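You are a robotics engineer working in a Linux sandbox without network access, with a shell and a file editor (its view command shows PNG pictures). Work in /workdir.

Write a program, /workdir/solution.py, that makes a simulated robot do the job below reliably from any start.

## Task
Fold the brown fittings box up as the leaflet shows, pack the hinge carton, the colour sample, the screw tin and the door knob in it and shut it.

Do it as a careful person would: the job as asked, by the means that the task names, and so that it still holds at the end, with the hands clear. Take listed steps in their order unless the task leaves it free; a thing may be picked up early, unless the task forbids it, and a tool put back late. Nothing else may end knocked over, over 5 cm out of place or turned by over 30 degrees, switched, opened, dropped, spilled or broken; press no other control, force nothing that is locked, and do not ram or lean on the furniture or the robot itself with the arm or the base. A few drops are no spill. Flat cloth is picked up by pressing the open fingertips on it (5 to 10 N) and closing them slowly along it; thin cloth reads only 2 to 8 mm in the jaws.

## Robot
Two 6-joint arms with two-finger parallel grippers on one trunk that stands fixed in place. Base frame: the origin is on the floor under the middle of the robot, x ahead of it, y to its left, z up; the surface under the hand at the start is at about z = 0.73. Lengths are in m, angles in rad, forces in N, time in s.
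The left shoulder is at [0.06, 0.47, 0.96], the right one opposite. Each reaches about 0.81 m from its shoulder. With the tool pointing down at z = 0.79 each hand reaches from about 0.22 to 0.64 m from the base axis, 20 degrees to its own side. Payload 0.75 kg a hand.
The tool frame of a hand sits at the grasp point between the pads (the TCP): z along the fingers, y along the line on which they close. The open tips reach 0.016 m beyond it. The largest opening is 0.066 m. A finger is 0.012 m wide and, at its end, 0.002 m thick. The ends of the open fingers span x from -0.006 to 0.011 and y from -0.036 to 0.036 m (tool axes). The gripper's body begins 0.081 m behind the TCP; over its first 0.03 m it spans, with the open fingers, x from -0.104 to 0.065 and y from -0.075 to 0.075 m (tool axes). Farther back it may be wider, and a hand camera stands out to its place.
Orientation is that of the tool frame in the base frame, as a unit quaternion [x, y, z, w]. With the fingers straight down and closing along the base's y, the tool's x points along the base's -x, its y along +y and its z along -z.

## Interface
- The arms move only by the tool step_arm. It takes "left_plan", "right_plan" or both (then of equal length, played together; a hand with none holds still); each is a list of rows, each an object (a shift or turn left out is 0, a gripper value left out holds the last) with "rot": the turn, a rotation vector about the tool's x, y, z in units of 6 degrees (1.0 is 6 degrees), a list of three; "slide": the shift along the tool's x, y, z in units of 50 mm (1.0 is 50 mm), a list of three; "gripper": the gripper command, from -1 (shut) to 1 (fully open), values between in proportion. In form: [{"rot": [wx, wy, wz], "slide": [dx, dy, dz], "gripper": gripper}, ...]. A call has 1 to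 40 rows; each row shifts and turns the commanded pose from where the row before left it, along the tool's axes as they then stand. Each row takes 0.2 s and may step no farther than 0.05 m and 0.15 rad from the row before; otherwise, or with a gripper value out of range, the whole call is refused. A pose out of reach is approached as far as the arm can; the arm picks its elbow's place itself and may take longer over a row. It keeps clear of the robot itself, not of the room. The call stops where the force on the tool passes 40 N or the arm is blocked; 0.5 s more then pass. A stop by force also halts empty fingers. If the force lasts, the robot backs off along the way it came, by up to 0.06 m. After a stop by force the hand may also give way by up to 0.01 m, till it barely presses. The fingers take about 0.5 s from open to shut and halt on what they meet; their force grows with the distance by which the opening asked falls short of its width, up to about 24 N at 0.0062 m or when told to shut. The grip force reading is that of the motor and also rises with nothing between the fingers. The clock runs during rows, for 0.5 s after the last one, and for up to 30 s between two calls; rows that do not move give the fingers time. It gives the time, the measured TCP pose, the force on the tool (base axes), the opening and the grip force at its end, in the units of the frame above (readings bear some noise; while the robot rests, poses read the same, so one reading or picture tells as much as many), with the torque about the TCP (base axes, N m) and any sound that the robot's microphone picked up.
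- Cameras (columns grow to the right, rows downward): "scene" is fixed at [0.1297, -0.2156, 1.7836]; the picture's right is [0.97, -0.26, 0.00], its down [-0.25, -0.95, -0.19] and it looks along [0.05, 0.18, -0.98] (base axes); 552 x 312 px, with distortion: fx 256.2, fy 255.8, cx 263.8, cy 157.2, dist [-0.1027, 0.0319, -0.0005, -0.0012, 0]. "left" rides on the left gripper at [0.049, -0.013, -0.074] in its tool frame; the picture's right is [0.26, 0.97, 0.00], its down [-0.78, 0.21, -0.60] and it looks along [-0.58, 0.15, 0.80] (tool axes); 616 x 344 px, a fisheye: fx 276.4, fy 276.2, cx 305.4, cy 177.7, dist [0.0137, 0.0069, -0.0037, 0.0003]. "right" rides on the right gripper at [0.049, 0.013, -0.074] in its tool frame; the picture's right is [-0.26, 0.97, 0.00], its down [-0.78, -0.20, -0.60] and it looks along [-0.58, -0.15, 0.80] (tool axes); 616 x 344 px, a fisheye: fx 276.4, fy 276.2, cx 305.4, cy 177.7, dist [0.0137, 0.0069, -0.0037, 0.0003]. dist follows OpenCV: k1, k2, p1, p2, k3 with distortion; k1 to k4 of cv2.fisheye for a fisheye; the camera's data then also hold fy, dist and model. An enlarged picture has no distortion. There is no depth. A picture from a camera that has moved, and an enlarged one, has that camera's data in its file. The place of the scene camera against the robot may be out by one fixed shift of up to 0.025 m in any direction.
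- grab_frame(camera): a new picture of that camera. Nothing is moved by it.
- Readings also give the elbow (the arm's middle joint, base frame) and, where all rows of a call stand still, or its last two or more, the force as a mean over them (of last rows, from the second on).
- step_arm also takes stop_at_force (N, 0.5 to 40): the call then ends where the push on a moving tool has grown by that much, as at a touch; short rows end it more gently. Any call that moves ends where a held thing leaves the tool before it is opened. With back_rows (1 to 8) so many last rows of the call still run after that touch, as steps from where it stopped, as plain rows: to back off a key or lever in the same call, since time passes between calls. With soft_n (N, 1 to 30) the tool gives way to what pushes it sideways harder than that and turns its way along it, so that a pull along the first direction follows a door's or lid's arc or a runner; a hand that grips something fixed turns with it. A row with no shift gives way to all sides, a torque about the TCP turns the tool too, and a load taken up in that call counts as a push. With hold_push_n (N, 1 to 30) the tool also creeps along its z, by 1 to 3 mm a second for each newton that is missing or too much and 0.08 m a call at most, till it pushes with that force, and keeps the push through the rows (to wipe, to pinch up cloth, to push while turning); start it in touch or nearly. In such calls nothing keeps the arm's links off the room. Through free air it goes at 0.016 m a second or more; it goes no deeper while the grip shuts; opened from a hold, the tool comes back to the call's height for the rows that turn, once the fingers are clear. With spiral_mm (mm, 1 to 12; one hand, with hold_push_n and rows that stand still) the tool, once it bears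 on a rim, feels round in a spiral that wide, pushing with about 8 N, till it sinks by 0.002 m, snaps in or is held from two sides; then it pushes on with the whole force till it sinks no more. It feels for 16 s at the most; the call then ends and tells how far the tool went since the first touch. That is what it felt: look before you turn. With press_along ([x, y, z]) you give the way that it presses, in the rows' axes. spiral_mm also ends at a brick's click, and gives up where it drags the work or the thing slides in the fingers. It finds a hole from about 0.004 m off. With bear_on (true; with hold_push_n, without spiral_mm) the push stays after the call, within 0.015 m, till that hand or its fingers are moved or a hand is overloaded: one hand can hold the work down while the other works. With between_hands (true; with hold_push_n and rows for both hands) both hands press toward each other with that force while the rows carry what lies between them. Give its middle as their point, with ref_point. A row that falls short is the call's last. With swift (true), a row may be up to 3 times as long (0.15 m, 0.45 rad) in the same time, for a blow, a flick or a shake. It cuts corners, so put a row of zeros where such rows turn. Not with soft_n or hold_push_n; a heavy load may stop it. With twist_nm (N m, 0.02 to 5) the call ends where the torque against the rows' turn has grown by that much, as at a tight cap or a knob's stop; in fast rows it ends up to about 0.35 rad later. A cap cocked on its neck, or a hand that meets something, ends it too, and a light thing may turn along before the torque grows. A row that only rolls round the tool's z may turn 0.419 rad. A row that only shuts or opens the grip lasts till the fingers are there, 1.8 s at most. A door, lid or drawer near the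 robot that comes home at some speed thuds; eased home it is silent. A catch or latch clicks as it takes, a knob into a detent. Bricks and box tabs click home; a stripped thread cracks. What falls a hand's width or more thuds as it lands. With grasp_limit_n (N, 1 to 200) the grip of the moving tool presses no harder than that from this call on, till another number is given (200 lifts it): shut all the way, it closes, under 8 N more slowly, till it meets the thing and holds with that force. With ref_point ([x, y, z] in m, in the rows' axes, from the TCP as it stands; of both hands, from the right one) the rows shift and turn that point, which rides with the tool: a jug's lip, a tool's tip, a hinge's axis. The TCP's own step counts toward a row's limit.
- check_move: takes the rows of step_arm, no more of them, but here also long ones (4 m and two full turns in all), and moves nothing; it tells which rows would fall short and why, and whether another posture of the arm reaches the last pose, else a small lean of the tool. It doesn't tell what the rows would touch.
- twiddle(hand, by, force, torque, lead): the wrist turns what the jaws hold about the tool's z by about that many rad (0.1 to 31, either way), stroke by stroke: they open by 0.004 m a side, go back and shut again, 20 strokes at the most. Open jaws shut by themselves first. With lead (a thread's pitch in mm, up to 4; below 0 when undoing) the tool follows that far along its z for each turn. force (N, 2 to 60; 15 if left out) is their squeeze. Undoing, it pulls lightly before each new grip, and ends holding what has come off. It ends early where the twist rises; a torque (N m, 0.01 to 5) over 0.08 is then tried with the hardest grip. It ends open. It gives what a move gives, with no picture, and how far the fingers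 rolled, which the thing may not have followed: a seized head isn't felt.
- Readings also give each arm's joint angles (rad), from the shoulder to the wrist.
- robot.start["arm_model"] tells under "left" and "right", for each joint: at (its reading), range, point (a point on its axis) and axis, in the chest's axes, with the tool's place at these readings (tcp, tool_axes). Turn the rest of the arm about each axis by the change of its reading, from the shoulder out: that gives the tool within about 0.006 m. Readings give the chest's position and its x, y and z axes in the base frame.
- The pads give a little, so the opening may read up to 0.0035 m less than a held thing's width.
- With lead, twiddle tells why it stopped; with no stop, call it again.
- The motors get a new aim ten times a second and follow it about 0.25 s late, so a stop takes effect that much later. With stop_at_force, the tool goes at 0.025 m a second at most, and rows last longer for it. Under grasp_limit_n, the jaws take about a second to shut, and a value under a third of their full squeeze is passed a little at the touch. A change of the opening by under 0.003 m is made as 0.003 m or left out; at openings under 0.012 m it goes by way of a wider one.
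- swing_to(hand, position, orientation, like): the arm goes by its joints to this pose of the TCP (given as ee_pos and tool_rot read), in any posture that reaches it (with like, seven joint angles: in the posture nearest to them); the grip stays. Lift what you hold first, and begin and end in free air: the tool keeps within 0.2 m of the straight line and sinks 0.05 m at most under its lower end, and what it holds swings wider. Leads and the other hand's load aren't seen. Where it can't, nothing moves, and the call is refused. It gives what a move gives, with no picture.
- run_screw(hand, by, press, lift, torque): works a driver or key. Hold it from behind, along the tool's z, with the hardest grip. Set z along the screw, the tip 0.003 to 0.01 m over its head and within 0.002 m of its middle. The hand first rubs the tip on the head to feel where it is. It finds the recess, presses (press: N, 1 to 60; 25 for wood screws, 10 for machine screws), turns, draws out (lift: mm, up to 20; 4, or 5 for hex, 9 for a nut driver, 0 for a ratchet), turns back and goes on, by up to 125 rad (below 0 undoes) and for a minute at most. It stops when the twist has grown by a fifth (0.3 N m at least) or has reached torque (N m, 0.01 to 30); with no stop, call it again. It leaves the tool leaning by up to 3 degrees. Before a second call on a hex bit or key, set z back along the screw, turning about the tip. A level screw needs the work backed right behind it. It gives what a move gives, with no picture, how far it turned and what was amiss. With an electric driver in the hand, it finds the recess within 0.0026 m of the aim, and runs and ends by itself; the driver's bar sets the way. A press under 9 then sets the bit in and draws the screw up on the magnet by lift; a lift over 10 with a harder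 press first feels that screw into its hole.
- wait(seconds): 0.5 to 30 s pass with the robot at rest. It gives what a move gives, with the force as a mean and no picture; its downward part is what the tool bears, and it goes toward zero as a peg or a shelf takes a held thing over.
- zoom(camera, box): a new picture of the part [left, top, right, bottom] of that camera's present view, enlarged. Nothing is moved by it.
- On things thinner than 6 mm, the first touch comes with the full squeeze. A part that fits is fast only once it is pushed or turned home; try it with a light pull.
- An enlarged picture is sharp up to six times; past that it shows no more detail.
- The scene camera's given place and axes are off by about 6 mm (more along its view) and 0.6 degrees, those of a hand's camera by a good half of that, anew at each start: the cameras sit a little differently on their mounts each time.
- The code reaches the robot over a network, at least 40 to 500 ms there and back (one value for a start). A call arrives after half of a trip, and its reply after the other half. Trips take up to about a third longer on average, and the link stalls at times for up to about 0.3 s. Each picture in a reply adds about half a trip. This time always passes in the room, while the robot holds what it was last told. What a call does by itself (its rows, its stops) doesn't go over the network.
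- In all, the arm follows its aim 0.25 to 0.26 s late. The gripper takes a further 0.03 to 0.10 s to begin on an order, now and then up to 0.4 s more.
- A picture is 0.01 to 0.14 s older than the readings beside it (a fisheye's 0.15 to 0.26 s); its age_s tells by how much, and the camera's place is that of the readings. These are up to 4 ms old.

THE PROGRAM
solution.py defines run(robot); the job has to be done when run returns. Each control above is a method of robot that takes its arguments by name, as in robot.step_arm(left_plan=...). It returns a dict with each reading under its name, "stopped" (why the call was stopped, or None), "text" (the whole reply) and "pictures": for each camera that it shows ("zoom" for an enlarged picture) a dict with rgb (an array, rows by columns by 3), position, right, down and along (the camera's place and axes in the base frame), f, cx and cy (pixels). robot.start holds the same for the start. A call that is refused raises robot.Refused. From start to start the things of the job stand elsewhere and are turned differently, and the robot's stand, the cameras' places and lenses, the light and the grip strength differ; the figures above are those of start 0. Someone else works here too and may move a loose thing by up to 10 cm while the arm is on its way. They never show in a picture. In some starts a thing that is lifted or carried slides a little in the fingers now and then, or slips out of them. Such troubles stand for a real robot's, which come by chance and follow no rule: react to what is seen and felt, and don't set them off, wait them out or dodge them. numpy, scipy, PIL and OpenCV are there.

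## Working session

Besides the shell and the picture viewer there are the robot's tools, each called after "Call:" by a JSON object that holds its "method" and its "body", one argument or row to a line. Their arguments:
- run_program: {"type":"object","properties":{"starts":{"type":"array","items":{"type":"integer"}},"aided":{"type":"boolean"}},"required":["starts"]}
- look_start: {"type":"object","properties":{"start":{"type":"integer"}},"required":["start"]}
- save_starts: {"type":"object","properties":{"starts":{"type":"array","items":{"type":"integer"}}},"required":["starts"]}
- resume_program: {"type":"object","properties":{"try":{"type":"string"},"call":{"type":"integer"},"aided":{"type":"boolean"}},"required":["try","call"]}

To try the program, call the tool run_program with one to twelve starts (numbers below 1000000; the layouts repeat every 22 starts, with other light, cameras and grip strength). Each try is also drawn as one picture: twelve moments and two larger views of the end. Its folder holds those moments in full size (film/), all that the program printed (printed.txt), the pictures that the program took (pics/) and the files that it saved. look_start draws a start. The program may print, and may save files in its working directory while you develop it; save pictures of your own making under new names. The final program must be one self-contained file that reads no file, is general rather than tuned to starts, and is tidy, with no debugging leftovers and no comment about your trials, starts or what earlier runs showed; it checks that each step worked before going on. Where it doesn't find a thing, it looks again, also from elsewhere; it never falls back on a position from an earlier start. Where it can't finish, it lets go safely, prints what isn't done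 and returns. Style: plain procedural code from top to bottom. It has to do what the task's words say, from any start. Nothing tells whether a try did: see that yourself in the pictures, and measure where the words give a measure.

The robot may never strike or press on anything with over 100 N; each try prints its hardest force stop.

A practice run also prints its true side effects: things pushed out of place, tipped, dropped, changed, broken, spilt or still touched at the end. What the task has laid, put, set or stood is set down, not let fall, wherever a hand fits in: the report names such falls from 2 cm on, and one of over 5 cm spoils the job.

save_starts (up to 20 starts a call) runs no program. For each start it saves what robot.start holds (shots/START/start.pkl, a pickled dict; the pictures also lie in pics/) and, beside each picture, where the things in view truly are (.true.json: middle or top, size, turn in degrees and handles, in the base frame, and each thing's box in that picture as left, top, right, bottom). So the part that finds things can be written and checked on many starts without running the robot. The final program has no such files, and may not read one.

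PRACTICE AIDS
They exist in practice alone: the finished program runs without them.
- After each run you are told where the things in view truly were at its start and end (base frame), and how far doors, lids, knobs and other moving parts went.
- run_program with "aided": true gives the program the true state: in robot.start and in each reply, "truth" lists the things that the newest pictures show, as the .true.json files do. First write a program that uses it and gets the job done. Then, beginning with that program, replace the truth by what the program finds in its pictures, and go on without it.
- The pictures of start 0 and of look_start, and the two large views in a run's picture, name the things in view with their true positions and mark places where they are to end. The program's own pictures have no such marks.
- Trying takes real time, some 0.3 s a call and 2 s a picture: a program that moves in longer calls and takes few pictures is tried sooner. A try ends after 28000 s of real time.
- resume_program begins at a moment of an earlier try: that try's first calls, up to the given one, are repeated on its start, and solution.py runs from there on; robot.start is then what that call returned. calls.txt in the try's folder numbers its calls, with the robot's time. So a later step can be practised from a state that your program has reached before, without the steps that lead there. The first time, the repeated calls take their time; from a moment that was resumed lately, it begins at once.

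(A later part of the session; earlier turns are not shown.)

```bash
cd /workdir; cat src/3_sight.py
```

```text
# ---------------------------------------------------------------- pictures

def project(picture, points):
    """The pixels at which points of the base frame appear."""
    x, y, z = np.moveaxis((points - picture["position"]) @ picture["axes"], -1, 0)
    k = picture["dist"]
    if picture["model"] == "fisheye":
        radius = np.hypot(x, y) + 1e-9
        t = np.arctan2(radius, z)
        scale = t * (1 + k[0] * t ** 2 + k[1] * t ** 4 + k[2] * t ** 6 + k[3] * t ** 8) / radius
        scale = np.where(t < 1.15, scale, 1e3)
    else:
        squared = (x * x + y * y) / (z * z)
        scale = (1 + k[0] * squared + k[1] * squared ** 2 + k[4] * squared ** 3) / z
    return np.stack([picture["cx"] + picture["f"] * x * scale, picture["cy"] + picture["fy"] * y * scale], -1)


def sampled(image, pixels, outside=0.0):
    pixels = np.clip(pixels, -100, 2000).astype(np.float32)
    return cv2.remap(image, pixels[..., 0], pixels[..., 1], cv2.INTER_LINEAR, borderValue=(outside,) * 3)


def given_camera(data):
    """Place and axes of a camera as the robot gives them."""
    left, _, right = np.linalg.svd(np.column_stack([data["right"], data["down"], data["along"]]))
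    return Pose(np.array(data["position"]) * 1000, left @ right)


def hand_camera(hand, q, offsets, mount):
    tool = forward(hand, q + offsets)
    return Pose(tool.p + tool.R @ mount.p, tool.R @ mount.R)


def arm_spheres(hand, q, width, fingers_only=False):
    """Centres and radii of spheres that cover an arm."""
    _, (start, _, elbow, wrist, _, _), tool = links(hand, q)
    parts = [(0, sign * (width / 2 + y), z, radius) for sign in (1, -1) for y, z, radius in (
        (2, 10, 7), (5, -2, 12), (9, -18, 18), (15, -40, 27), (28, -62, 30))]
    spheres = []
    if not fingers_only:
        spheres += [(*centre, 65) for centre in (start - 70 * UP, *np.linspace(start, elbow, 6))]
        spheres += [(*centre, 45) for centre in np.linspace(elbow, wrist, 9)]
        parts += [(0, 0, -160, 50), (0, -40, -95, 50), (0, 40, -95, 50), (-85, 0, -115, 45), (50, 0, -85, 42)]
    return np.array(spheres + [(*(tool.p + tool.R @ part[:3]), part[3]) for part in parts])


def behind_robot(picture, points):
    """Which of the points the arms or their stand hide from the camera."""
    eye = picture["position"]
    ray, centres = unit(points - eye), picture["spheres"][:, :3] - eye
    along = ray @ centres.T
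    arms = np.any((dot(centres, centres) - along ** 2 < picture["spheres"][:, 3] ** 2) & (along > 0), axis=-1)
    return arms | (eye[0] < STAND[0]) & (np.cross(STAND - eye, ray)[..., 1] > 0)


def as_picture(camera, data):
    """A picture with its calibrated camera, and with how brown and how light each pixel is."""
    colour = cv2.GaussianBlur(data["rgb"].astype(np.float32), (0, 0), 0.8)
    red, green, blue = cv2.split(colour)
    spheres = [arm_spheres(hand, joints(hand) + ARM[hand]["offsets"], opening(hand), hand == camera) for hand in HANDS]
    picture = {"camera": camera, "colour": colour, "spheres": np.vstack(spheres),
               "brown": (red - green) / (red + green + 8) + 0.4 * (green - blue) / (green + blue + 8),
               "light": np.log(colour.mean(2) + 8), "model": data.get("model"), "dist": data.get("dist", np.zeros(5)),
               "f": data["f"], "fy": data.get("fy", data["f"]), "cx": data["cx"], "cy": data["cy"]}
    picture["dark"] = (picture["light"] < np.percentile(picture["light"], 80) - 0.7).astype(np.float32)
    if camera == "scene":
        given, error = given_camera(data), CAMERA[camera]["error"]
        picture.update(position=given.p + error[:3], axes=rotation(error[3:]) @ given.R)
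    else:
        place = hand_camera(camera, joints(camera), ARM[camera]["offsets"], CAMERA[camera]["mount"])
        picture.update(position=place.p, axes=place.R, joints=joints(camera))
    return picture


def take(camera):
    return as_picture(camera, call("grab_frame", camera=camera)["pictures"][camera])


def zoom_on(points, margin):
    """The part of the scene camera's view that holds the points, enlarged."""
    scene = as_picture("scene", ROBOT["link"].start["pictures"]["scene"])
    pixels = project(scene, np.vstack([points + margin * level(heading) for heading in range(0, 360, 45)]))
    size = np.array(scene["light"].shape[::-1])
    extent = size * min(1, max(np.ptp(pixels, axis=0) / size))
    corner = np.clip((pixels.min(0) + pixels.max(0) - extent) / 2, 0, size - extent)
    reply = call("zoom", camera="scene", box=[*corner.tolist(), *(corner + extent).tolist()])
    return as_picture("scene", reply["pictures"]["zoom"])


def plane_grid(middle, radius, cell):
    """Level points round a middle: columns run along x and rows along y."""
    span = np.arange(-int(radius / cell), int(radius / cell) + 1) * cell
    return middle + np.stack([*np.meshgrid(span, span), np.zeros((len(span), len(span)))], -1)


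def shadow_mask(picture, polygons, middle, radius, cell):
    """What the polygons cover of the plane grid, as the camera sees them."""
    eye, half = picture["position"], int(radius / cell)
    mask = np.zeros((2 * half + 1, 2 * half + 1), np.uint8)
    for polygon in polygons:
        cast = eye + (polygon - eye) * ((middle[2] - eye[2]) / (polygon[:, 2:] - eye[2]))
        cv2.fillPoly(mask, [np.round(((cast - middle)[:, :2] / cell + half) * 16).astype(np.int32)], 1, shift=4)
    return mask


def grown(mask, cells):
    return cv2.dilate(mask, cv2.getStructuringElement(cv2.MORPH_ELLIPSE, (2 * int(cells) + 1,) * 2))


def mean_under(image, mask):
    """The mean of the image under the mask, for every place of the mask's middle."""
    return cv2.filter2D(image, -1, mask.astype(np.float32) / mask.sum(), borderType=cv2.BORDER_CONSTANT)


# ---------------------------------------------------------------- following the box

def flat_map():
    """The number of the panel, from 1, at each millimetre of the flat blank."""
    labels = np.zeros((720, 320), np.uint8)
    for number, panel in enumerate(PANELS.values(), 1):
        cv2.fillPoly(labels, [np.round((panel.outline + (160, 360)) * 16).astype(np.int32)], number, shift=4)
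    return labels


FLAT_MAP = flat_map()


def panel_at(flat):
    cell = np.round(np.clip(flat[..., :2] + (160, 360), 0, (319, 719))).astype(int)
    return FLAT_MAP[cell[..., 1], cell[..., 0]].astype(int) - 1


def rim_samples():
    """Points along each panel's rim on both faces, with the way outward, the face and the panel's number."""
    samples = []
    for number, panel in enumerate(PANELS.values()):
        corners = np.insert(panel.outline, 2, CARD / 2, axis=1)
        following = np.roll(corners, -1, axis=0)
        sense = np.sign(np.cross(corners, following)[:, 2].sum())
        for a, b in zip(corners, following):
            count = int(length(b - a) / 6) if length(b - a) > 12 else 0
            for i, face in itertools.product(range(count), (1, -1)):
                samples.append((*(a + (b - a) * (i + 0.5) / count + face * UP * CARD / 2),
                                *np.cross(unit(b - a), UP) * sense, face, number))
    samples = np.array(samples)
    return samples[:, :3], samples[:, 3:6], samples[:, 6], samples[:, 7].astype(int)


RIM_POINT, RIM_OUTWARD, RIM_FACE, RIM_PANEL = rim_samples()
RIM_CUT = panel_at(RIM_POINT + 3.5 * RIM_OUTWARD) < 0


def first_hits(rotations, shifts, eye, points):
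    """For rays from the eye through points: the first panel met, and how far along, as a share of the way."""
    start = np.einsum("kji,kj->ki", rotations, eye - shifts)
    ray = (points - eye) @ rotations
    share = (CARD / 2 - start[:, 2:]) / np.where(np.abs(ray[..., 2]) < 1e-6, 1e-6, ray[..., 2])
    met = panel_at(start[:, None] + share[..., None] * ray) == np.arange(len(NAMES))[:, None]
    share = np.where(met & (share > 0), share, np.inf)
    return share.argmin(0), share.min(0)


def visible_edges(picture, box, names):
    """The rim samples of these panels that should show as edges in the picture."""
    frames = panel_frames(box["angles"])
    rotations, shifts = (np.array(part) for part in zip(*frames.values()))
    eye = to_box(picture["position"], box)
    chosen = np.isin(RIM_PANEL, [NAMES.index(name) for name in names])
    panel = RIM_PANEL[chosen]
    point = np.einsum("nij,nj->ni", rotations[panel], RIM_POINT[chosen]) + shifts[panel]
    outward = np.einsum("nij,nj->ni", rotations[panel], RIM_OUTWARD[chosen])
    face = rotations[panel][:, :, 2] * RIM_FACE[chosen, None]
    ray, tangent = unit(point - eye), np.cross(outward, face)
    contour = (dot(face, ray) < 0) != (dot(outward, ray) < 0)
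    ridge = (dot(face, ray) < 0) & (dot(outward, ray) < -0.3) & RIM_CUT[chosen]
    away = unit(np.cross(tangent, ray))
    away *= np.sign(dot(away, outward + face))[:, None]
    behind, depth = first_hits(rotations, shifts, eye, point + 2.5 * away)
    gap = np.abs(dot(point - shifts[behind], rotations[behind][:, :, 2]) - CARD / 2)
    free = contour & np.isinf(depth)
    shown = free | contour & (depth > 1) & (gap > 4) | ridge & (depth > 1)
    shown &= (1 - first_hits(rotations, shifts, eye, point)[1]) * length(point - eye) < 3
    pixel, aside, along = (project(picture, from_box(point + step, box)) for step in (0, away, tangent))
    normal = unit(along - pixel)[:, ::-1] * (1, -1)
    scale = dot(aside - pixel, normal)
    shown &= np.all((pixel > 3) & (pixel < np.array(picture["light"].shape[::-1]) - 4), axis=1)
    shown &= ~behind_robot(picture, from_box(point, box))
    edges = {"panel": panel, "point": point, "away": away, "pixel": pixel, "free": free, "scale": np.abs(scale),
             "normal": normal * np.sign(scale)[:, None], "weight": np.minimum(1, length(along - pixel))}
    return {key: value[shown] for key, value in edges.items()}


def edge_strength(picture, edges, reach):
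    """How much the picture looks like each edge, at half pixels up to the reach to both sides of it.

    Against the room an edge is where the card's colour ends, against other card where the light changes.
    Also tells where there is no card, and where dark parts of the robot may be in the way.
    """
    offsets = np.arange(-reach - 2, reach + 2.1, 0.5)
    pixels = edges["pixel"][:, None] + offsets[:, None] * edges["normal"][:, None]
    colours = CAMERA[picture["camera"]]
    card = (sampled(picture["brown"], pixels) - colours["table"]) / (colours["card"] - colours["table"])
    light = sampled(picture["light"], pixels)
    dark = ((sampled(picture["dark"], pixels, 1) > 0.3) & (card < 0.6)).astype(np.uint8)
    hidden = cv2.dilate(dark, np.ones((1, 13), np.uint8))[:, 4:-4] > 0
    card = np.clip(card, -0.3, 1.5)
    inside, outside = card[:, :-8], card[:, 8:]
    shading = np.abs(light[:, :-8] - light[:, 8:]) / 0.35 * (np.minimum(inside, outside) > 0.5)
    strength = np.where(edges["free"][:, None], (inside - outside) * (outside < 0.7), shading)
    return strength * ~hidden, (inside < 0.4) & ~hidden, hidden


def agreement(pictures, box, names):
    """The evidence for the panels' edges being where the model has them, and how much there was to see."""
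    evidence = seen = 0.0
    for picture in pictures:
        edges = visible_edges(picture, box, names)
        if len(edges["point"]):
            strength, bare, hidden = edge_strength(picture, edges, 1)
            weight = edges["weight"] * ~hidden.any(1) * np.where(edges["free"], 1, 0.6)
            evidence += weight @ (np.clip(strength.max(1), 0, 1) - 0.3 - 0.4 * bare.all(1))
            seen += weight.sum()
    return evidence, seen


def edge_equations(picture, box, names, creases, reach):
    """The pixels by which edges lie off the model, and how these follow the box, its creases and the camera."""
    edges = visible_edges(picture, box, names)
    if not len(edges["point"]):
        return np.zeros((0, 9 + len(creases))), np.zeros(0), np.zeros(0)
    strength = edge_strength(picture, edges, reach)[0]
    rows, best = np.arange(len(strength)), np.clip(strength.argmax(1), 1, strength.shape[1] - 2)
    before, peak, after = (strength[rows, best + i] for i in (-1, 0, 1))
    fine = np.clip((before - after) / np.minimum(before - 2 * peak + after, -1e-6) / 2, -1, 1)
    found = (peak > 0.35) & (peak >= np.maximum(before, after)) & (np.minimum(before, after) > 0)
    if reach > 4:
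        found &= edges["free"]
    point, away, frames = edges["point"], edges["away"], panel_frames(box["angles"])
    outward = away @ box_axes(box).T
    columns = [outward[:, 0], outward[:, 1], np.cross(from_box(point, box) - box["centre"], outward)[:, 2] / 57.3]
    for name in creases:
        R, shift = frames[name]
        pivot, axis = R @ (PANELS[name].crease + UP * CARD / 2) + shift, R @ np.cross(PANELS[name].outward, UP)
        carried = np.isin(edges["panel"], [NAMES.index(other_name) for other_name in carried_by(name)])
        columns.append(carried * dot(np.cross(axis, point - pivot), away) / 57.3)
    columns += [*-outward.T, *np.cross(outward, from_box(point, box) - picture["position"]).T / 57.3]
    spread = np.hypot(0.5 + reach / 8, 0.5 * edges["scale"])
    slopes = np.column_stack(columns) * (edges["scale"] / spread)[:, None]
    weight = edges["weight"] * np.where(edges["free"], 1, 0.3) / 3
    return slopes[found], (((best + fine) / 2 - reach) / spread)[found], weight[found]


def fit_model(pictures, box, names, creases, reaches, box_play, camera_play):
    """Shifts the box, its creases and the cameras, each within its play, till the edges match the pictures.

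    Returns the inverse of the covariance of these changes.
    """
    shared = 3 + len(creases)
    play = np.array([*box_play, *creases.values(), *np.repeat(camera_play, 3).tolist() * len(pictures)], float)
    total = np.zeros(len(play))
    for reach in reaches:
        parts = [edge_equations(picture, box, names, creases, reach) for picture in pictures]
        slopes = np.vstack([np.hstack([part[0][:, :shared], np.kron(np.eye(len(parts))[i], part[0][:, shared:])])
                            for i, part in enumerate(parts)])
        misses, weight = (np.concatenate([part[i] for part in parts]) for i in (1, 2))
        change = np.zeros(len(play))
        for _ in range(5):
            trust = weight / (1 + (misses - slopes @ change) ** 2)
            information = slopes.T @ (slopes * trust[:, None]) + np.diag(play ** -2)
            change = np.linalg.solve(information, slopes.T @ (trust * misses) - total / play ** 2)
        total += change
        box.update(centre=box["centre"] + (*change[:2], 0), heading=box["heading"] + change[2])
        box["angles"] = {**box["angles"], **{name: box["angles"][name] + c for name, c in zip(creases, change[3:])}}
        for picture, shift in zip(pictures, change[shared:].reshape(-1, 6)):
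            picture.update(position=picture["position"] + shift[:3], axes=rotation(shift[3:]) @ picture["axes"])
    return information


def search_box(picture, box, radius, turns):
    """The box laid where its outline best covers what is brown, within a radius and at one of the turns."""
    cell, size = 4, 380
    grid = plane_grid(box["centre"], radius + size, cell)
    pixels = project(picture, grid)
    brown = sampled(picture["brown"], pixels)
    clear = (sampled(picture["dark"], pixels, 1) < 0.3) & ~behind_robot(picture, grid)
    if clear.sum() < 500:
        return dict(box)
    card = np.clip((brown - np.percentile(brown[clear], 25)) / 0.05 - 1.8, -1, 1).astype(np.float32) * clear
    near = length(grid - box["centre"]) <= radius
    best, found = -np.inf, None
    for heading in box["heading"] + np.array(turns):
        mask = shadow_mask(picture, outlines({**box, "heading": heading}), box["centre"], size, cell)
        ring = grown(mask, 25 / cell) - mask
        score = np.where(near, mean_under(card, mask) - mean_under(card, ring), -np.inf)
        if score.max() > best:
            best, found = score.max(), {**box, "heading": heading, "centre": grid.reshape(-1, 3)[score.argmax()]}
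    return found


def learn_colours(picture, box):
    """Notes how brown the flat blank and the table round it are to this camera."""
    grid = plane_grid(box["centre"], 380, 4)
    pixels = project(picture, grid)
    brown = sampled(picture["brown"], pixels)
    clear = (sampled(picture["dark"], pixels, 1) < 0.3) & ~behind_robot(picture, grid)
    mask = shadow_mask(picture, outlines(box), box["centre"], 380, 4)
    card, table = brown[clear & (mask > 0)], brown[clear & (grown(mask, 10) > mask)]
    if min(len(card), len(table)) < 100 or np.median(card) - np.median(table) < 0.06:
        raise RuntimeError("the flat box is not to be seen")
    CAMERA[picture["camera"]].update(card=np.median(card), table=np.median(table))


def matches(pictures, box, names):
    evidence, seen = agreement(pictures, box, names)
    return seen > 15 and evidence > 0.2 * seen


def scan_creases(pictures, box, ranges, names):
    """Sets a group of creases to the angles, within their ranges, that the pictures bear out best."""
    spacing = 2 if len(ranges) == 1 else 4
    options = [{**box["angles"], **dict(zip(ranges, angles))}
               for angles in itertools.product(*(np.arange(low, high + 1, spacing) for low, high in ranges.values()))]
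    box["angles"] = max(options, key=lambda angles: agreement(pictures, {**box, "angles": angles}, names)[0])


def fitted(pictures, box, names):
    box = dict(box)
    fit_model(pictures, box, names, {}, (14, 8, 5, 3), (10, 10, 3), (0.3, 0.05))
    return box


def find_again(pictures, ranges, names):
    """The box as it is found when it has moved, whatever the angles of its creases are within their ranges."""
    boxes = []
    for share in np.linspace(0, 1, 7 if ranges else 1):
        angles = {name: low + share * (high - low) for name, (low, high) in ranges.items()}
        box = search_box(pictures[0], {**BOX, "angles": {**BOX["angles"], **angles}}, 130, range(-44, 45, 4))
        boxes.append(fitted([dict(picture) for picture in pictures], box, names))
    return fitted(pictures, max(boxes, key=lambda box: agreement(pictures, box, names)[0]), names)


def look(*groups, hands=HANDS):
    """Brings BOX up to date. Each group gives creases that have been worked, with the range that each may be in."""
    pictures = [zoom_on(np.vstack(outlines(BOX)), 25)] + [take(hand) for hand in hands if not aim(hand).force.any()]
    unsure = [{name for crease in group for name in carried_by(crease)} for group in groups]
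    sure = [name for name in NAMES if not any(name in names for names in unsure)]
    box = fitted(pictures, BOX, sure)
    if not matches(pictures, box, sure):
        pictures[0] = zoom_on(np.vstack(outlines(BOX)), 130)
        box = find_again(pictures, groups[0] if groups else {}, sure)
    for i, group in enumerate(groups):
        scan_creases(pictures, box, group, unsure[i].difference(*unsure[i + 1:]))
    loose = carried_by("back wall") if is_tray() else NAMES[1:]
    bent = {name: 3 for name in loose if abs(box["angles"][name]) > 3}
    fit_model(pictures, box, NAMES, bent, (3, 2, 2), (2, 2, 1), (0.7, 0.15))
    if not matches(pictures, box, NAMES):
        raise RuntimeError("the box is not to be seen")
    BOX.update(box)
```

```bash
cd /workdir; cat src/4_survey.py src/5_handle.py
```

```text
# ---------------------------------------------------------------- finding the box and calibrating

WORK_MIDDLE = np.array([440.0, 0.0, TABLE])

# Where each hand looks at its own end of the blank: u, v toward that end, distance, tilt, sway and twist.
CALIBRATION_VIEWS = ((0, 10, 330, 0, 5, 0), (-60, 30, 230, -10, -12, -60), (-50, 30, 230, 10, 0, -135),
                     (70, 30, 210, 20, 25, -70), (-20, 50, 200, 15, 45, 20), (70, 30, 220, 20, 15, 80),
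                     (-60, 30, 210, 0, 10, 125), (-80, 40, 200, -15, 30, 40))


def begin(robot):
    ROBOT.update(link=robot, reading=robot.start, clicks=0)
    CAMERA["scene"] = {"error": np.zeros(6)}
    BOX.clear()
    PLACES.clear()
    for hand in HANDS:
        ARM[hand] = {"offsets": np.zeros(6)}
        restart_from_here(hand, OPEN)
        tool, camera = actual(hand), given_camera(robot.start["pictures"][hand])
        CAMERA[hand] = {"mount": Pose(tool.R.T @ (camera.p - tool.p), tool.R.T @ camera.R)}


def stand_aside(choice=0):
    """Takes both hands back to where they hide least from the scene camera, or to the next best place."""
    eye = given_camera(ROBOT["link"].start["pictures"]["scene"]).p

    def hiding(hand, pose):
        view = {"position": eye, "spheres": arm_spheres(hand, inverse(hand, pose), OPEN)}
        return round(behind_robot(view, plane_grid(WORK_MIDDLE, 260, 20)).mean(), 1)

    ways = {}
    for hand in HANDS:
        points = np.array([(70.0, 190, 1010), (200, 480, 1010)]) * (1, side_of(hand), 1)
        poses = sorted((Pose(point, natural(hand, point), OPEN) for point in points), key=lambda pose: hiding(hand, pose))
        ways[hand] = route(hand, poses[choice], 260)
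    move(ways)


def in_sight(distance):
    """The point of the tool's frame, at a distance from the hand's camera, that the fingers do not hide."""
    return np.array([49 - 0.36 * distance, 0, distance - 74])


def align_scene_camera(picture):
    """Corrects the scene camera so that it shows the blank where BOX has it."""
    given = given_camera(ROBOT["link"].start["pictures"]["scene"])
    fit_model([picture], dict(BOX), NAMES, {}, (20, 12, 8, 5, 3, 2), (0.01, 0.01, 0.01), (15, 0.6))
    CAMERA["scene"]["error"] = np.array([*(picture["position"] - given.p),
                                         *rotation_vector(picture["axes"] @ given.R.T)])


def find_blank():
    """Finds the flat blank with the scene camera."""
    for choice in (0, 1, 0):
        stand_aside(choice)
        box = {"centre": WORK_MIDDLE, "heading": 1.0, "angles": dict.fromkeys(NAMES[1:], 0.0)}
        box = search_box(zoom_on(WORK_MIDDLE + np.outer((1, -1), 330 * V), 260), box, 300, range(0, 360, 3))
        picture = zoom_on(np.vstack(outlines(box)), 45)
        try:
            learn_colours(picture, box)
        except RuntimeError:
            continue
        fit_model([picture], box, NAMES, {}, (20, 12, 8, 5, 3), (30, 30, 5), (10, 0.3))
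        if matches([picture], box, NAMES):
            BOX.update(box)
            return align_scene_camera(picture)
    raise RuntimeError("the flat box is not to be found")


def sighting(hand, first):
    """The hand camera's pose against the blank as its picture shows it, with a weighting. None if unclear."""
    picture, box = take(hand), dict(BOX)
    if first:
        box = search_box(picture, box, 70, range(-8, 9, 2))
        learn_colours(picture, box)
    information = fit_model([picture], box, NAMES, {}, (30, 20, 12, 8, 5, 3, 2), (0.01, 0.01, 0.01), (15, 3))
    if not matches([picture], box, NAMES):
        return None
    covariance = np.linalg.inv(information[3:, 3:]) + np.diag(np.repeat((0.5, 0.12), 3) ** 2)
    back = turn(UP, -box["heading"])
    return (hand, picture["joints"], Pose(back @ (picture["position"] - box["centre"]), back @ picture["axes"]),
            np.linalg.cholesky(np.linalg.inv(covariance)).T)


def adjust_arms(sightings, box, mounts):
    """Finds the joint offsets, camera mounts and place of the blank that best explain the sightings."""
    play = np.array([20, 20, 2] + ([0.015, 0.01, 0.015, 0.035, 0.035, 0.035] + [3] * 3 + [0.35] * 3) * 2)

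    def unpacked(x):
        values = dict(zip(HANDS, (x * play)[3:].reshape(2, 12)))
        return (box["centre"] + (*(x * play)[:2], 0), box["heading"] + x[2] * play[2],
                {hand: (y[:6], Pose(mounts[hand].p + y[6:9], rotation(y[9:]) @ mounts[hand].R))
                 for hand, y in values.items()})

    def misfit(x):
        centre, heading, arms = unpacked(x)
        errors, ahead = [x], turn(UP, heading)
        for hand, q, seen, weighting in sightings:
            camera = hand_camera(hand, q, *arms[hand])
            error = weighting @ (*(camera.p - centre - ahead @ seen.p), *rotation_vector(camera.R @ (ahead @ seen.R).T))
            errors.append(error / (1 + error @ error / 25) ** 0.35)
        return np.concatenate(errors)

    centre, heading, arms = unpacked(least_squares(misfit, np.zeros(len(play)), ftol=1e-5).x)
    BOX.update(centre=centre, heading=heading)
    for hand, (offsets, mount) in arms.items():
        q = ARM[hand]["q"] + offsets - ARM[hand]["offsets"]
        ARM[hand].update(offsets=offsets, q=q, aim=forward(hand, q)._replace(width=aim(hand).width))
        CAMERA[hand]["mount"] = mount


def calibration_pose(hand, u, v, distance, tilt, sway, twist):
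    target = from_box((u, 110 + v if end_of(hand) > 0 else -230 - v, 0))
    R = natural(hand, target) @ turn(V, -tilt) @ turn(U, sway * side_of(hand)) @ turn(UP, twist * side_of(hand))
    return raised(hand, Pose(target - R @ in_sight(distance), R, OPEN), 80)


def calibrate():
    """Learns from views of the flat blank how far the arms and cameras lie from where they are read."""
    mounts = {hand: CAMERA[hand]["mount"] for hand in HANDS}
    for _ in range(3):
        find_blank()
        box, sightings = dict(BOX), []
        for view in CALIBRATION_VIEWS:
            poses = {hand: calibration_pose(hand, *view) for hand in HANDS}
            poses = {hand: pose for hand, pose in poses.items() if awkwardness(hand, pose) < 1}
            if poses:
                move({hand: route(hand, pose, 80) for hand, pose in poses.items()}, still=2)
                seen = [sighting(hand, all(s[0] != hand for s in sightings)) for hand in poses]
                sightings += filter(None, seen)
                adjust_arms(sightings, box, mounts)
        stand_aside()
        picture = zoom_on(np.vstack(outlines(box)), 45)
        if matches([picture], box, NAMES) and all(sum(s[0] == hand for s in sightings) >= 5 for hand in HANDS):
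            ahead = turn(UP, BOX["heading"] - box["heading"])
            picture.update(position=BOX["centre"] + ahead @ (picture["position"] - box["centre"]),
                           axes=ahead @ picture["axes"])
            return align_scene_camera(picture)
    raise RuntimeError("the cameras and arms cannot be brought to agree")


# ---------------------------------------------------------------- finding the things to pack

# Size, colour, gripping force, and the place in the box: away from the robot and toward its left.
Item = namedtuple("Item", "size colour force place")
ITEMS = {"hinge carton": Item((82, 46, 23), "blue", 10, (36, -25)),
         "colour sample": Item((66, 44, 18), "black", 10, (-36, -32)),
         "screw tin": Item((43, 43, 21), "red", 12, (-36, 36)),
         "door knob": Item((30, 30, 23), "brass", 12, (36, 42))}


def is_round(name):
    return ITEMS[name].size[0] == ITEMS[name].size[1]


def footprint(name, centre, heading):
    long, wide, _ = ITEMS[name].size
    if is_round(name):
        return centre + np.array([level(a) for a in range(0, 360, 20)]) * long / 2
    return centre + np.array([(1, 1, 0), (-1, 1, 0), (-1, -1, 0), (1, -1, 0)]) * (long, wide, 0) / 2 @ turn(UP, -heading)


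def likeness(colours, kind):
    """From 0 to 1, how far each of the colours is of the kind."""
    red, green, blue = cv2.split(colours)
    warm, yellow = (red - green) / (red + green + 8), (green - blue) / (green + blue + 8)
    cold = (blue - red) / (blue + red + 8)
    light = np.log(colours.mean(2) + 8)
    measure = {"blue": (cold - 0.08) / 0.12, "red": (warm - yellow - 0.08) / 0.1, "brass": (yellow - warm - 0.18) / 0.1,
               "black": np.minimum((np.percentile(light, 75) - light - 0.2) / 0.25, (0.2 - np.abs(cold)) / 0.06)}
    return np.clip(measure[kind], 0, 1)


def search_item(picture, name, middle, radius, cell):
    """The middle and heading of a thing within a radius of a point, and how well it matches there."""
    height, size = ITEMS[name].size[2], 75
    middle = np.array([*middle[:2], TABLE + height / 2])
    grid = plane_grid(middle, radius + size, cell)
    like = likeness(sampled(picture["colour"], project(picture, grid)), ITEMS[name].colour)
    allowed = (length(grid - middle) <= radius) & (grid[..., 0] > 190) & ~behind_robot(picture, grid)
    best = (middle, 0.0, -1.0)
    for heading in [0] if is_round(name) else np.arange(0, 180, 3 * cell):
        layers = [footprint(name, middle + UP * height * t, heading) for t in np.linspace(-0.5, 0.5, 5)]
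        mask = shadow_mask(picture, layers, middle, size, cell)
        rim = mask & grown(1 - mask, 9 / cell)
        score = mean_under(like, rim) - mean_under(like, grown(mask, 9 / cell) - mask)
        if ITEMS[name].colour == "black":  # it bears a white label
            label = shadow_mask(picture, [middle + (layers[-1] - middle) * (0.35, 0.35, 1)], middle, size, cell)
            score -= 0.3 * mean_under(like, label)
        score = np.where(allowed, score, -1)
        if score.max() > best[2]:
            best = grid.reshape(-1, 3)[score.argmax()], float(heading), score.max()
    return best


def spot_item(picture, name, middle, radius):
    """Notes in PLACES where the picture shows the thing, if it does."""
    rough = search_item(picture, name, middle, radius, 3)[0]
    centre, heading, score = search_item(picture, name, rough, 12, 1)
    if score > 0.45:
        PLACES[name] = centre, heading
    return score > 0.45


def view_from_above(middle):
    """A picture from the nearer hand, held high over a place on the table."""
    hand = HANDS[int(middle[1] < 0)]
    R = natural(hand, middle)
    move({hand: route(hand, raised(hand, Pose(middle - R @ in_sight(400), R, OPEN), 260), 260)}, still=2)
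    return take(hand)


def survey(names):
    """Looks for things all over the table: with the scene camera, then from elsewhere with the hands'."""
    stand_aside()
    missing = list(names)
    for y in (300, -370, 0):
        middle = WORK_MIDDLE + y * V
        picture = zoom_on(middle[None], 300) if missing else None
        missing = [name for name in missing if not spot_item(picture, name, middle, 310)]
    for y, x in itertools.product((400, 150, -150, -450), (330, 550)):
        if missing:
            middle = np.array([x, y, TABLE])
            picture = view_from_above(middle)
            missing = [name for name in missing if not spot_item(picture, name, middle, 220)]
            stand_aside()
    if missing:
        raise RuntimeError(f"not to be found: {', '.join(missing)}")


# ---------------------------------------------------------------- carrying things

HAND_BLOCKS = np.array([[-120, -75, -145, 68, 75, -70], [-28, -63, -70, 28, 63, -35], [-15, -47, -35, 15, 47, 16]])
HANDS_ROOM = np.array([(-75, 350, 0), (-160, 60, 0), (-160, -60, 0), (160, -60, 0), (160, 60, 0), (110, 350, 0)])
FROM_ABOVE = {"position": WORK_MIDDLE + 1e6 * UP}


def work_place():
    """The box as it lies best for both hands."""
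    sign = np.sign(sin(BOX["heading"]))
    return {**BOX, "centre": np.array([392, 36 * sign, TABLE]), "heading": 92 * sign}


def on_the_way(share):
    goal = work_place()
    return {**BOX, "centre": BOX["centre"] + share * (goal["centre"] - BOX["centre"]),
            "heading": BOX["heading"] + share * wrapped(goal["heading"] - BOX["heading"])}


def room_left(points):
    """How far points lie from the part of the table that the box and the hands will sweep."""
    polygons = [outline for share in np.linspace(0, 1, 15) for outline in outlines(on_the_way(share))]
    mask = shadow_mask(FROM_ABOVE, polygons + [from_box(HANDS_ROOM, work_place())], WORK_MIDDLE, 700, 5)
    cells = np.clip(np.round((points - WORK_MIDDLE)[..., :2] / 5 + 140), 0, 280).astype(int)
    return 5 * cv2.distanceTransform(1 - mask, cv2.DIST_L2, 5)[cells[..., 1], cells[..., 0]]


def half_size(name):
    return length(footprint(name, np.zeros(3), 0)).max()


def obstacles(name):
    """Points on the raised panels of the box and on the other things."""
    corners = [np.linspace(outline, np.roll(outline, 1, axis=0), 8).reshape(-1, 3) for outline in outlines(BOX)]
    points = np.vstack(corners + [footprint(thing, *PLACES[thing]) for thing in PLACES if thing != name])
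    return points[points[:, 2] > TABLE + 8]


def crowding(pose, points):
    """Grows from 0 as the open hand comes near any of the points or the table, or reaches beyond the work."""
    local = ((points - pose.p) @ pose.R)[:, None]
    outside = np.maximum(HAND_BLOCKS[:, :3] - local, local - HAND_BLOCKS[:, 3:]).max(2)
    body = HAND_CORNERS @ pose.R.T + pose.p
    return (max(0, 15 - outside.min(initial=15)) / 8 + max(0, TABLE + 35 - body[:, 2].min()) / 4
            + max(0, body[:, 0].max() - 650) / 40)


def grasp_pose(centre, heading, tilt, floor=TABLE):
    """Jaws round a thing, closing across the heading and leaning along it."""
    R = frame(level(heading) * sin(tilt) - UP * cos(tilt), level(heading))
    return Pose(np.array([*centre[:2], floor + 4 + 6 * (abs(sin(tilt)) + cos(tilt))]) - 10 * R[:, 2], R)


def plan_carry(name, goal, goal_headings, floor, most_tilt):
    """The hand, its heading and tilt at the thing, and its pose at the goal that are least awkward."""
    centre, heading = PLACES[name]
    points, plans = obstacles(name), []
    for hand, tilt in itertools.product(HANDS, range(-most_tilt, most_tilt + 1, 5)):
        picks = {h: grasp_pose(centre, h, tilt) for h in heading + np.arange(0, 360, 20 if is_round(name) else 180)}
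        costs = {h: awkwardness(hand, pose) + crowding(pose, points) + abs(inverse(hand, pose)[5]) / 20
                 for h, pose in picks.items()}
        best = min(costs, key=costs.get)
        for pose in (grasp_pose(goal, h, tilt, floor) for h in goal_headings):
            cost = awkwardness(hand, pose) + abs(inverse(hand, pose)[5]) / 20 + abs(tilt) / 50
            plans.append((costs[best] + cost + (floor == TABLE) * crowding(pose, points), hand, best, tilt, pose))
    return min(plans, key=lambda plan: plan[0])[1:]


def free_height(hand):
    """The height at which a hand passes over its end of the box."""
    names = carried_by("back wall") if end_of(hand) < 0 else ["far side", "near side", "inner wall"]
    return 45 + max(outline[:, 2].max() - TABLE for name, outline in zip(NAMES, outlines(BOX)) if name in names)


def holds(hand, name):
    return -7 < opening(hand) - ITEMS[name].size[1] < 5


def pick_up(name, hand, heading, tilt):
    """Comes down on the thing, looking on the way, and grips it. False if it has to be planned anew."""
    for distance in (110, 45):
        before = PLACES[name]
        pose = within_reach(hand, backed(grasp_pose(before[0], heading, tilt), distance))._replace(width=OPEN)
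        move({hand: route(hand, pose, max(100, free_height(hand))) if distance > 100 else [pose]}, still=2)
        if not spot_item(take(hand), name, before[0], 130):
            raise RuntimeError(f"the {name} is not where it was")
        turned = wrapped(PLACES[name][1] - before[1], 180)
        if length(PLACES[name][0] - before[0]) > 25 or abs(turned) > 15:
            return False
        heading += turned
    pose = within_reach(hand, grasp_pose(PLACES[name][0], heading, tilt))
    move({hand: [backed(pose, 26)]}, pace=15, grasp_limit_n=ITEMS[name].force)
    settle(hand)
    move({hand: [pose]}, pace=7)
    grip(hand, 0, closing=OPEN, still=6)
    if not holds(hand, name):
        raise RuntimeError(f"the {name} was missed")
    return True


def set_down(name, hand, pose):
    """Carries the thing to the pose, lets go of it there and looks whether it stays."""
    height = free_height(hand)
    way = route(hand, within_reach(hand, above(pose, 60)), height)
    for part in (way[:1], way[1:], [above(pose, 12)]):
        move({hand: part}, pace=25)
        if not holds(hand, name):
            raise RuntimeError(f"the {name} slipped out of the fingers")
    settle(hand)
    move({hand: [pose._replace(force=-2 * UP)]}, pace=4, still=1)
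    grip(hand, min(OPEN, opening(hand) + 11), closing=5)
    move({hand: [above(pose, 60), within_reach(hand, backed(pose, 110))._replace(width=OPEN)]}, pace=20, still=2)
    goal = pose.p + 10 * pose.R[:, 2]
    if not spot_item(take(hand), name, goal, 30):
        raise RuntimeError(f"the {name} is not where it was put")


def bare_table(picture, grid):
    """Where in the grid the picture shows nothing but the table."""
    pixels = project(picture, grid)
    light, brown = sampled(picture["light"], pixels), sampled(picture["brown"], pixels)
    bare = (np.abs(brown - CAMERA[picture["camera"]]["table"]) < 0.08) & (light > 0) & ~behind_robot(picture, grid)
    return bare & (np.abs(light - np.median(light[bare] if bare.any() else 0)) < 0.3)


def free_spot(name):
    """The nearest bare place for a thing that is within easy reach and out of the way of the work."""
    centre, size = PLACES[name][0], half_size(name)
    others = [PLACES[thing][0] for thing in PLACES if thing != name]
    middle = np.array([450, 330 * np.sign(centre[1]), TABLE])
    grid = plane_grid(middle, 260, 5)
    stand_aside()
    bare = bare_table(zoom_on(middle[None], 260), grid) | bare_table(view_from_above(middle), grid)
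    bare |= length(grid - centre) < size + 15
    disc = np.uint8(length(plane_grid(np.zeros(3), size + 15, 5)) < size + 15)
    known = [point[1] for point in (*others, centre, *np.vstack(outlines(BOX)))]
    x, y = grid[..., 0], grid[..., 1]
    shortfalls = (size + 25 - room_left(grid), size + 65 - np.min([length(grid - p) for p in others], axis=0),
                  np.hypot(x - 60, np.abs(y) - 470) - 570, 3 * (min(345, centre[0]) - x), x - 590,
                  y - max(320, *known), min(-420, *known) - y, 100 * (0.95 - mean_under(np.float32(bare), disc)))
    cost = np.maximum(0, shortfalls).sum(0) + length(grid - centre) / 30
    return grid.reshape(-1, 3)[cost.argmin()]


def carry(name, hand, heading, tilt, pose):
    """Takes a thing to the pose. If something is in the way there, it is put back."""
    if pick_up(name, hand, heading, tilt):
        origin = aim(hand)
        try:
            set_down(name, hand, pose)
        except RuntimeError:
            if aim(hand).width == 0 and holds(hand, name):
                set_down(name, hand, origin)
            raise
        move({hand: [raised(hand, aim(hand), 100)]})


def park(name, goal):
    carry(name, *plan_carry(name, goal, range(0, 360, 30), TABLE, 45))


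def let_go():
    """Eases off, opens both hands a little where they are and lifts them clear."""
    for distance in (50, 20, 0):
        with contextlib.suppress(RuntimeError):
            move({hand: [aim(hand)._replace(force=NO_FORCE), above(actual(hand), 2)] for hand in HANDS}, pace=6)
            move({hand: [aim(hand)._replace(width=min(OPEN, opening(hand) + 12))] for hand in HANDS}, closing=6, still=2)
            clear = {hand: within_reach(hand, backed(aim(hand), distance)) for hand in HANDS}
            return move({hand: [pose, raised(hand, pose, 120)] for hand, pose in clear.items()}, pace=15)


def recover(trouble):
    print(f"{trouble}; looking again")
    let_go()


def clear_the_way():
    """Sets aside whatever lies where the box is to be folded, as far as there is a better place for it."""
    for name in list(ITEMS) * 4:
        room = room_left(PLACES[name][0])
        if room < half_size(name) + 12 and room_left(goal := free_spot(name)) > room + 8:
            try:
                park(name, goal)
            except RuntimeError as trouble:
                recover(trouble)
                survey([name])


# ---------------------------------------------------------------- keeping the box in place

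def resting(hand):
    """Over the hand's end of the box, with its camera on it."""
    point = (-20, 235, 150) if end_of(hand) > 0 else (-20, -235, max(150, free_height(hand)))
    return at(point, upright(hand, 15), width=OPEN)


def rest(*hands):
    move({hand: route(hand, resting(hand), max(110, free_height(hand))) for hand in hands or HANDS}, still=2)


def inspect(*groups):
    """Looks at the box with the hands at rest, and if that fails with them out of the way."""
    rest()
    try:
        look(*groups)
    except RuntimeError:
        stand_aside()
        look(*groups, hands=())
        rest()


def out_of_place():
    goal = work_place()
    shift = goal["centre"] - BOX["centre"]
    play = 0.6 if is_tray() else 1
    return max(abs(shift[0] + 3) / 15, abs(shift[1]) / 22, abs(wrapped(goal["heading"] - BOX["heading"])) / 5) > play


def dragging(hand, share, down=0, pull=0):
    """Shut fingertips on the base or the lid, so far along the box's way to its work place."""
    point, ahead = (from_box((0, 40 if end_of(hand) > 0 else -215, CARD), on_the_way(share + t)) for t in (0, 0.01))
    pose = within_reach(hand, Pose(point + 16 * UP, natural(hand, point), 0, pull * unit(ahead - point) - down * UP))
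    return pose._replace(p=pose.p + UP * 6 * length(pose.R[:2, 2]))


def drag_blank():
    """Slides the box to its work place under the fingertips of both hands."""
    move({hand: route(hand, above(dragging(hand, 0), 70)) for hand in HANDS}, still=2, grasp_limit_n=200)
    before = BOX["centre"]
    look()
    if length(BOX["centre"] - before) > 20:
        return
    move({hand: [above(dragging(hand, 0), 10)] for hand in HANDS})
    move({hand: [dragging(hand, 0), dragging(hand, 0, 12)] for hand in HANDS}, pace=4, still=1)
    way = {hand: length(dragging(hand, 1).p - dragging(hand, 0).p) for hand in HANDS}
    shares = steps(0, 1, int(max(way.values()) / 7) + 3)
    move({hand: [dragging(hand, share, 12, min(8, way[hand])) for share in shares] for hand in HANDS}, still=2)
    move({hand: [actual(hand)._replace(force=-2 * UP)] for hand in HANDS}, still=1)
    move({hand: [above(aim(hand), 12)] for hand in HANDS}, pace=6)
    BOX.update(work_place())
    inspect()
```

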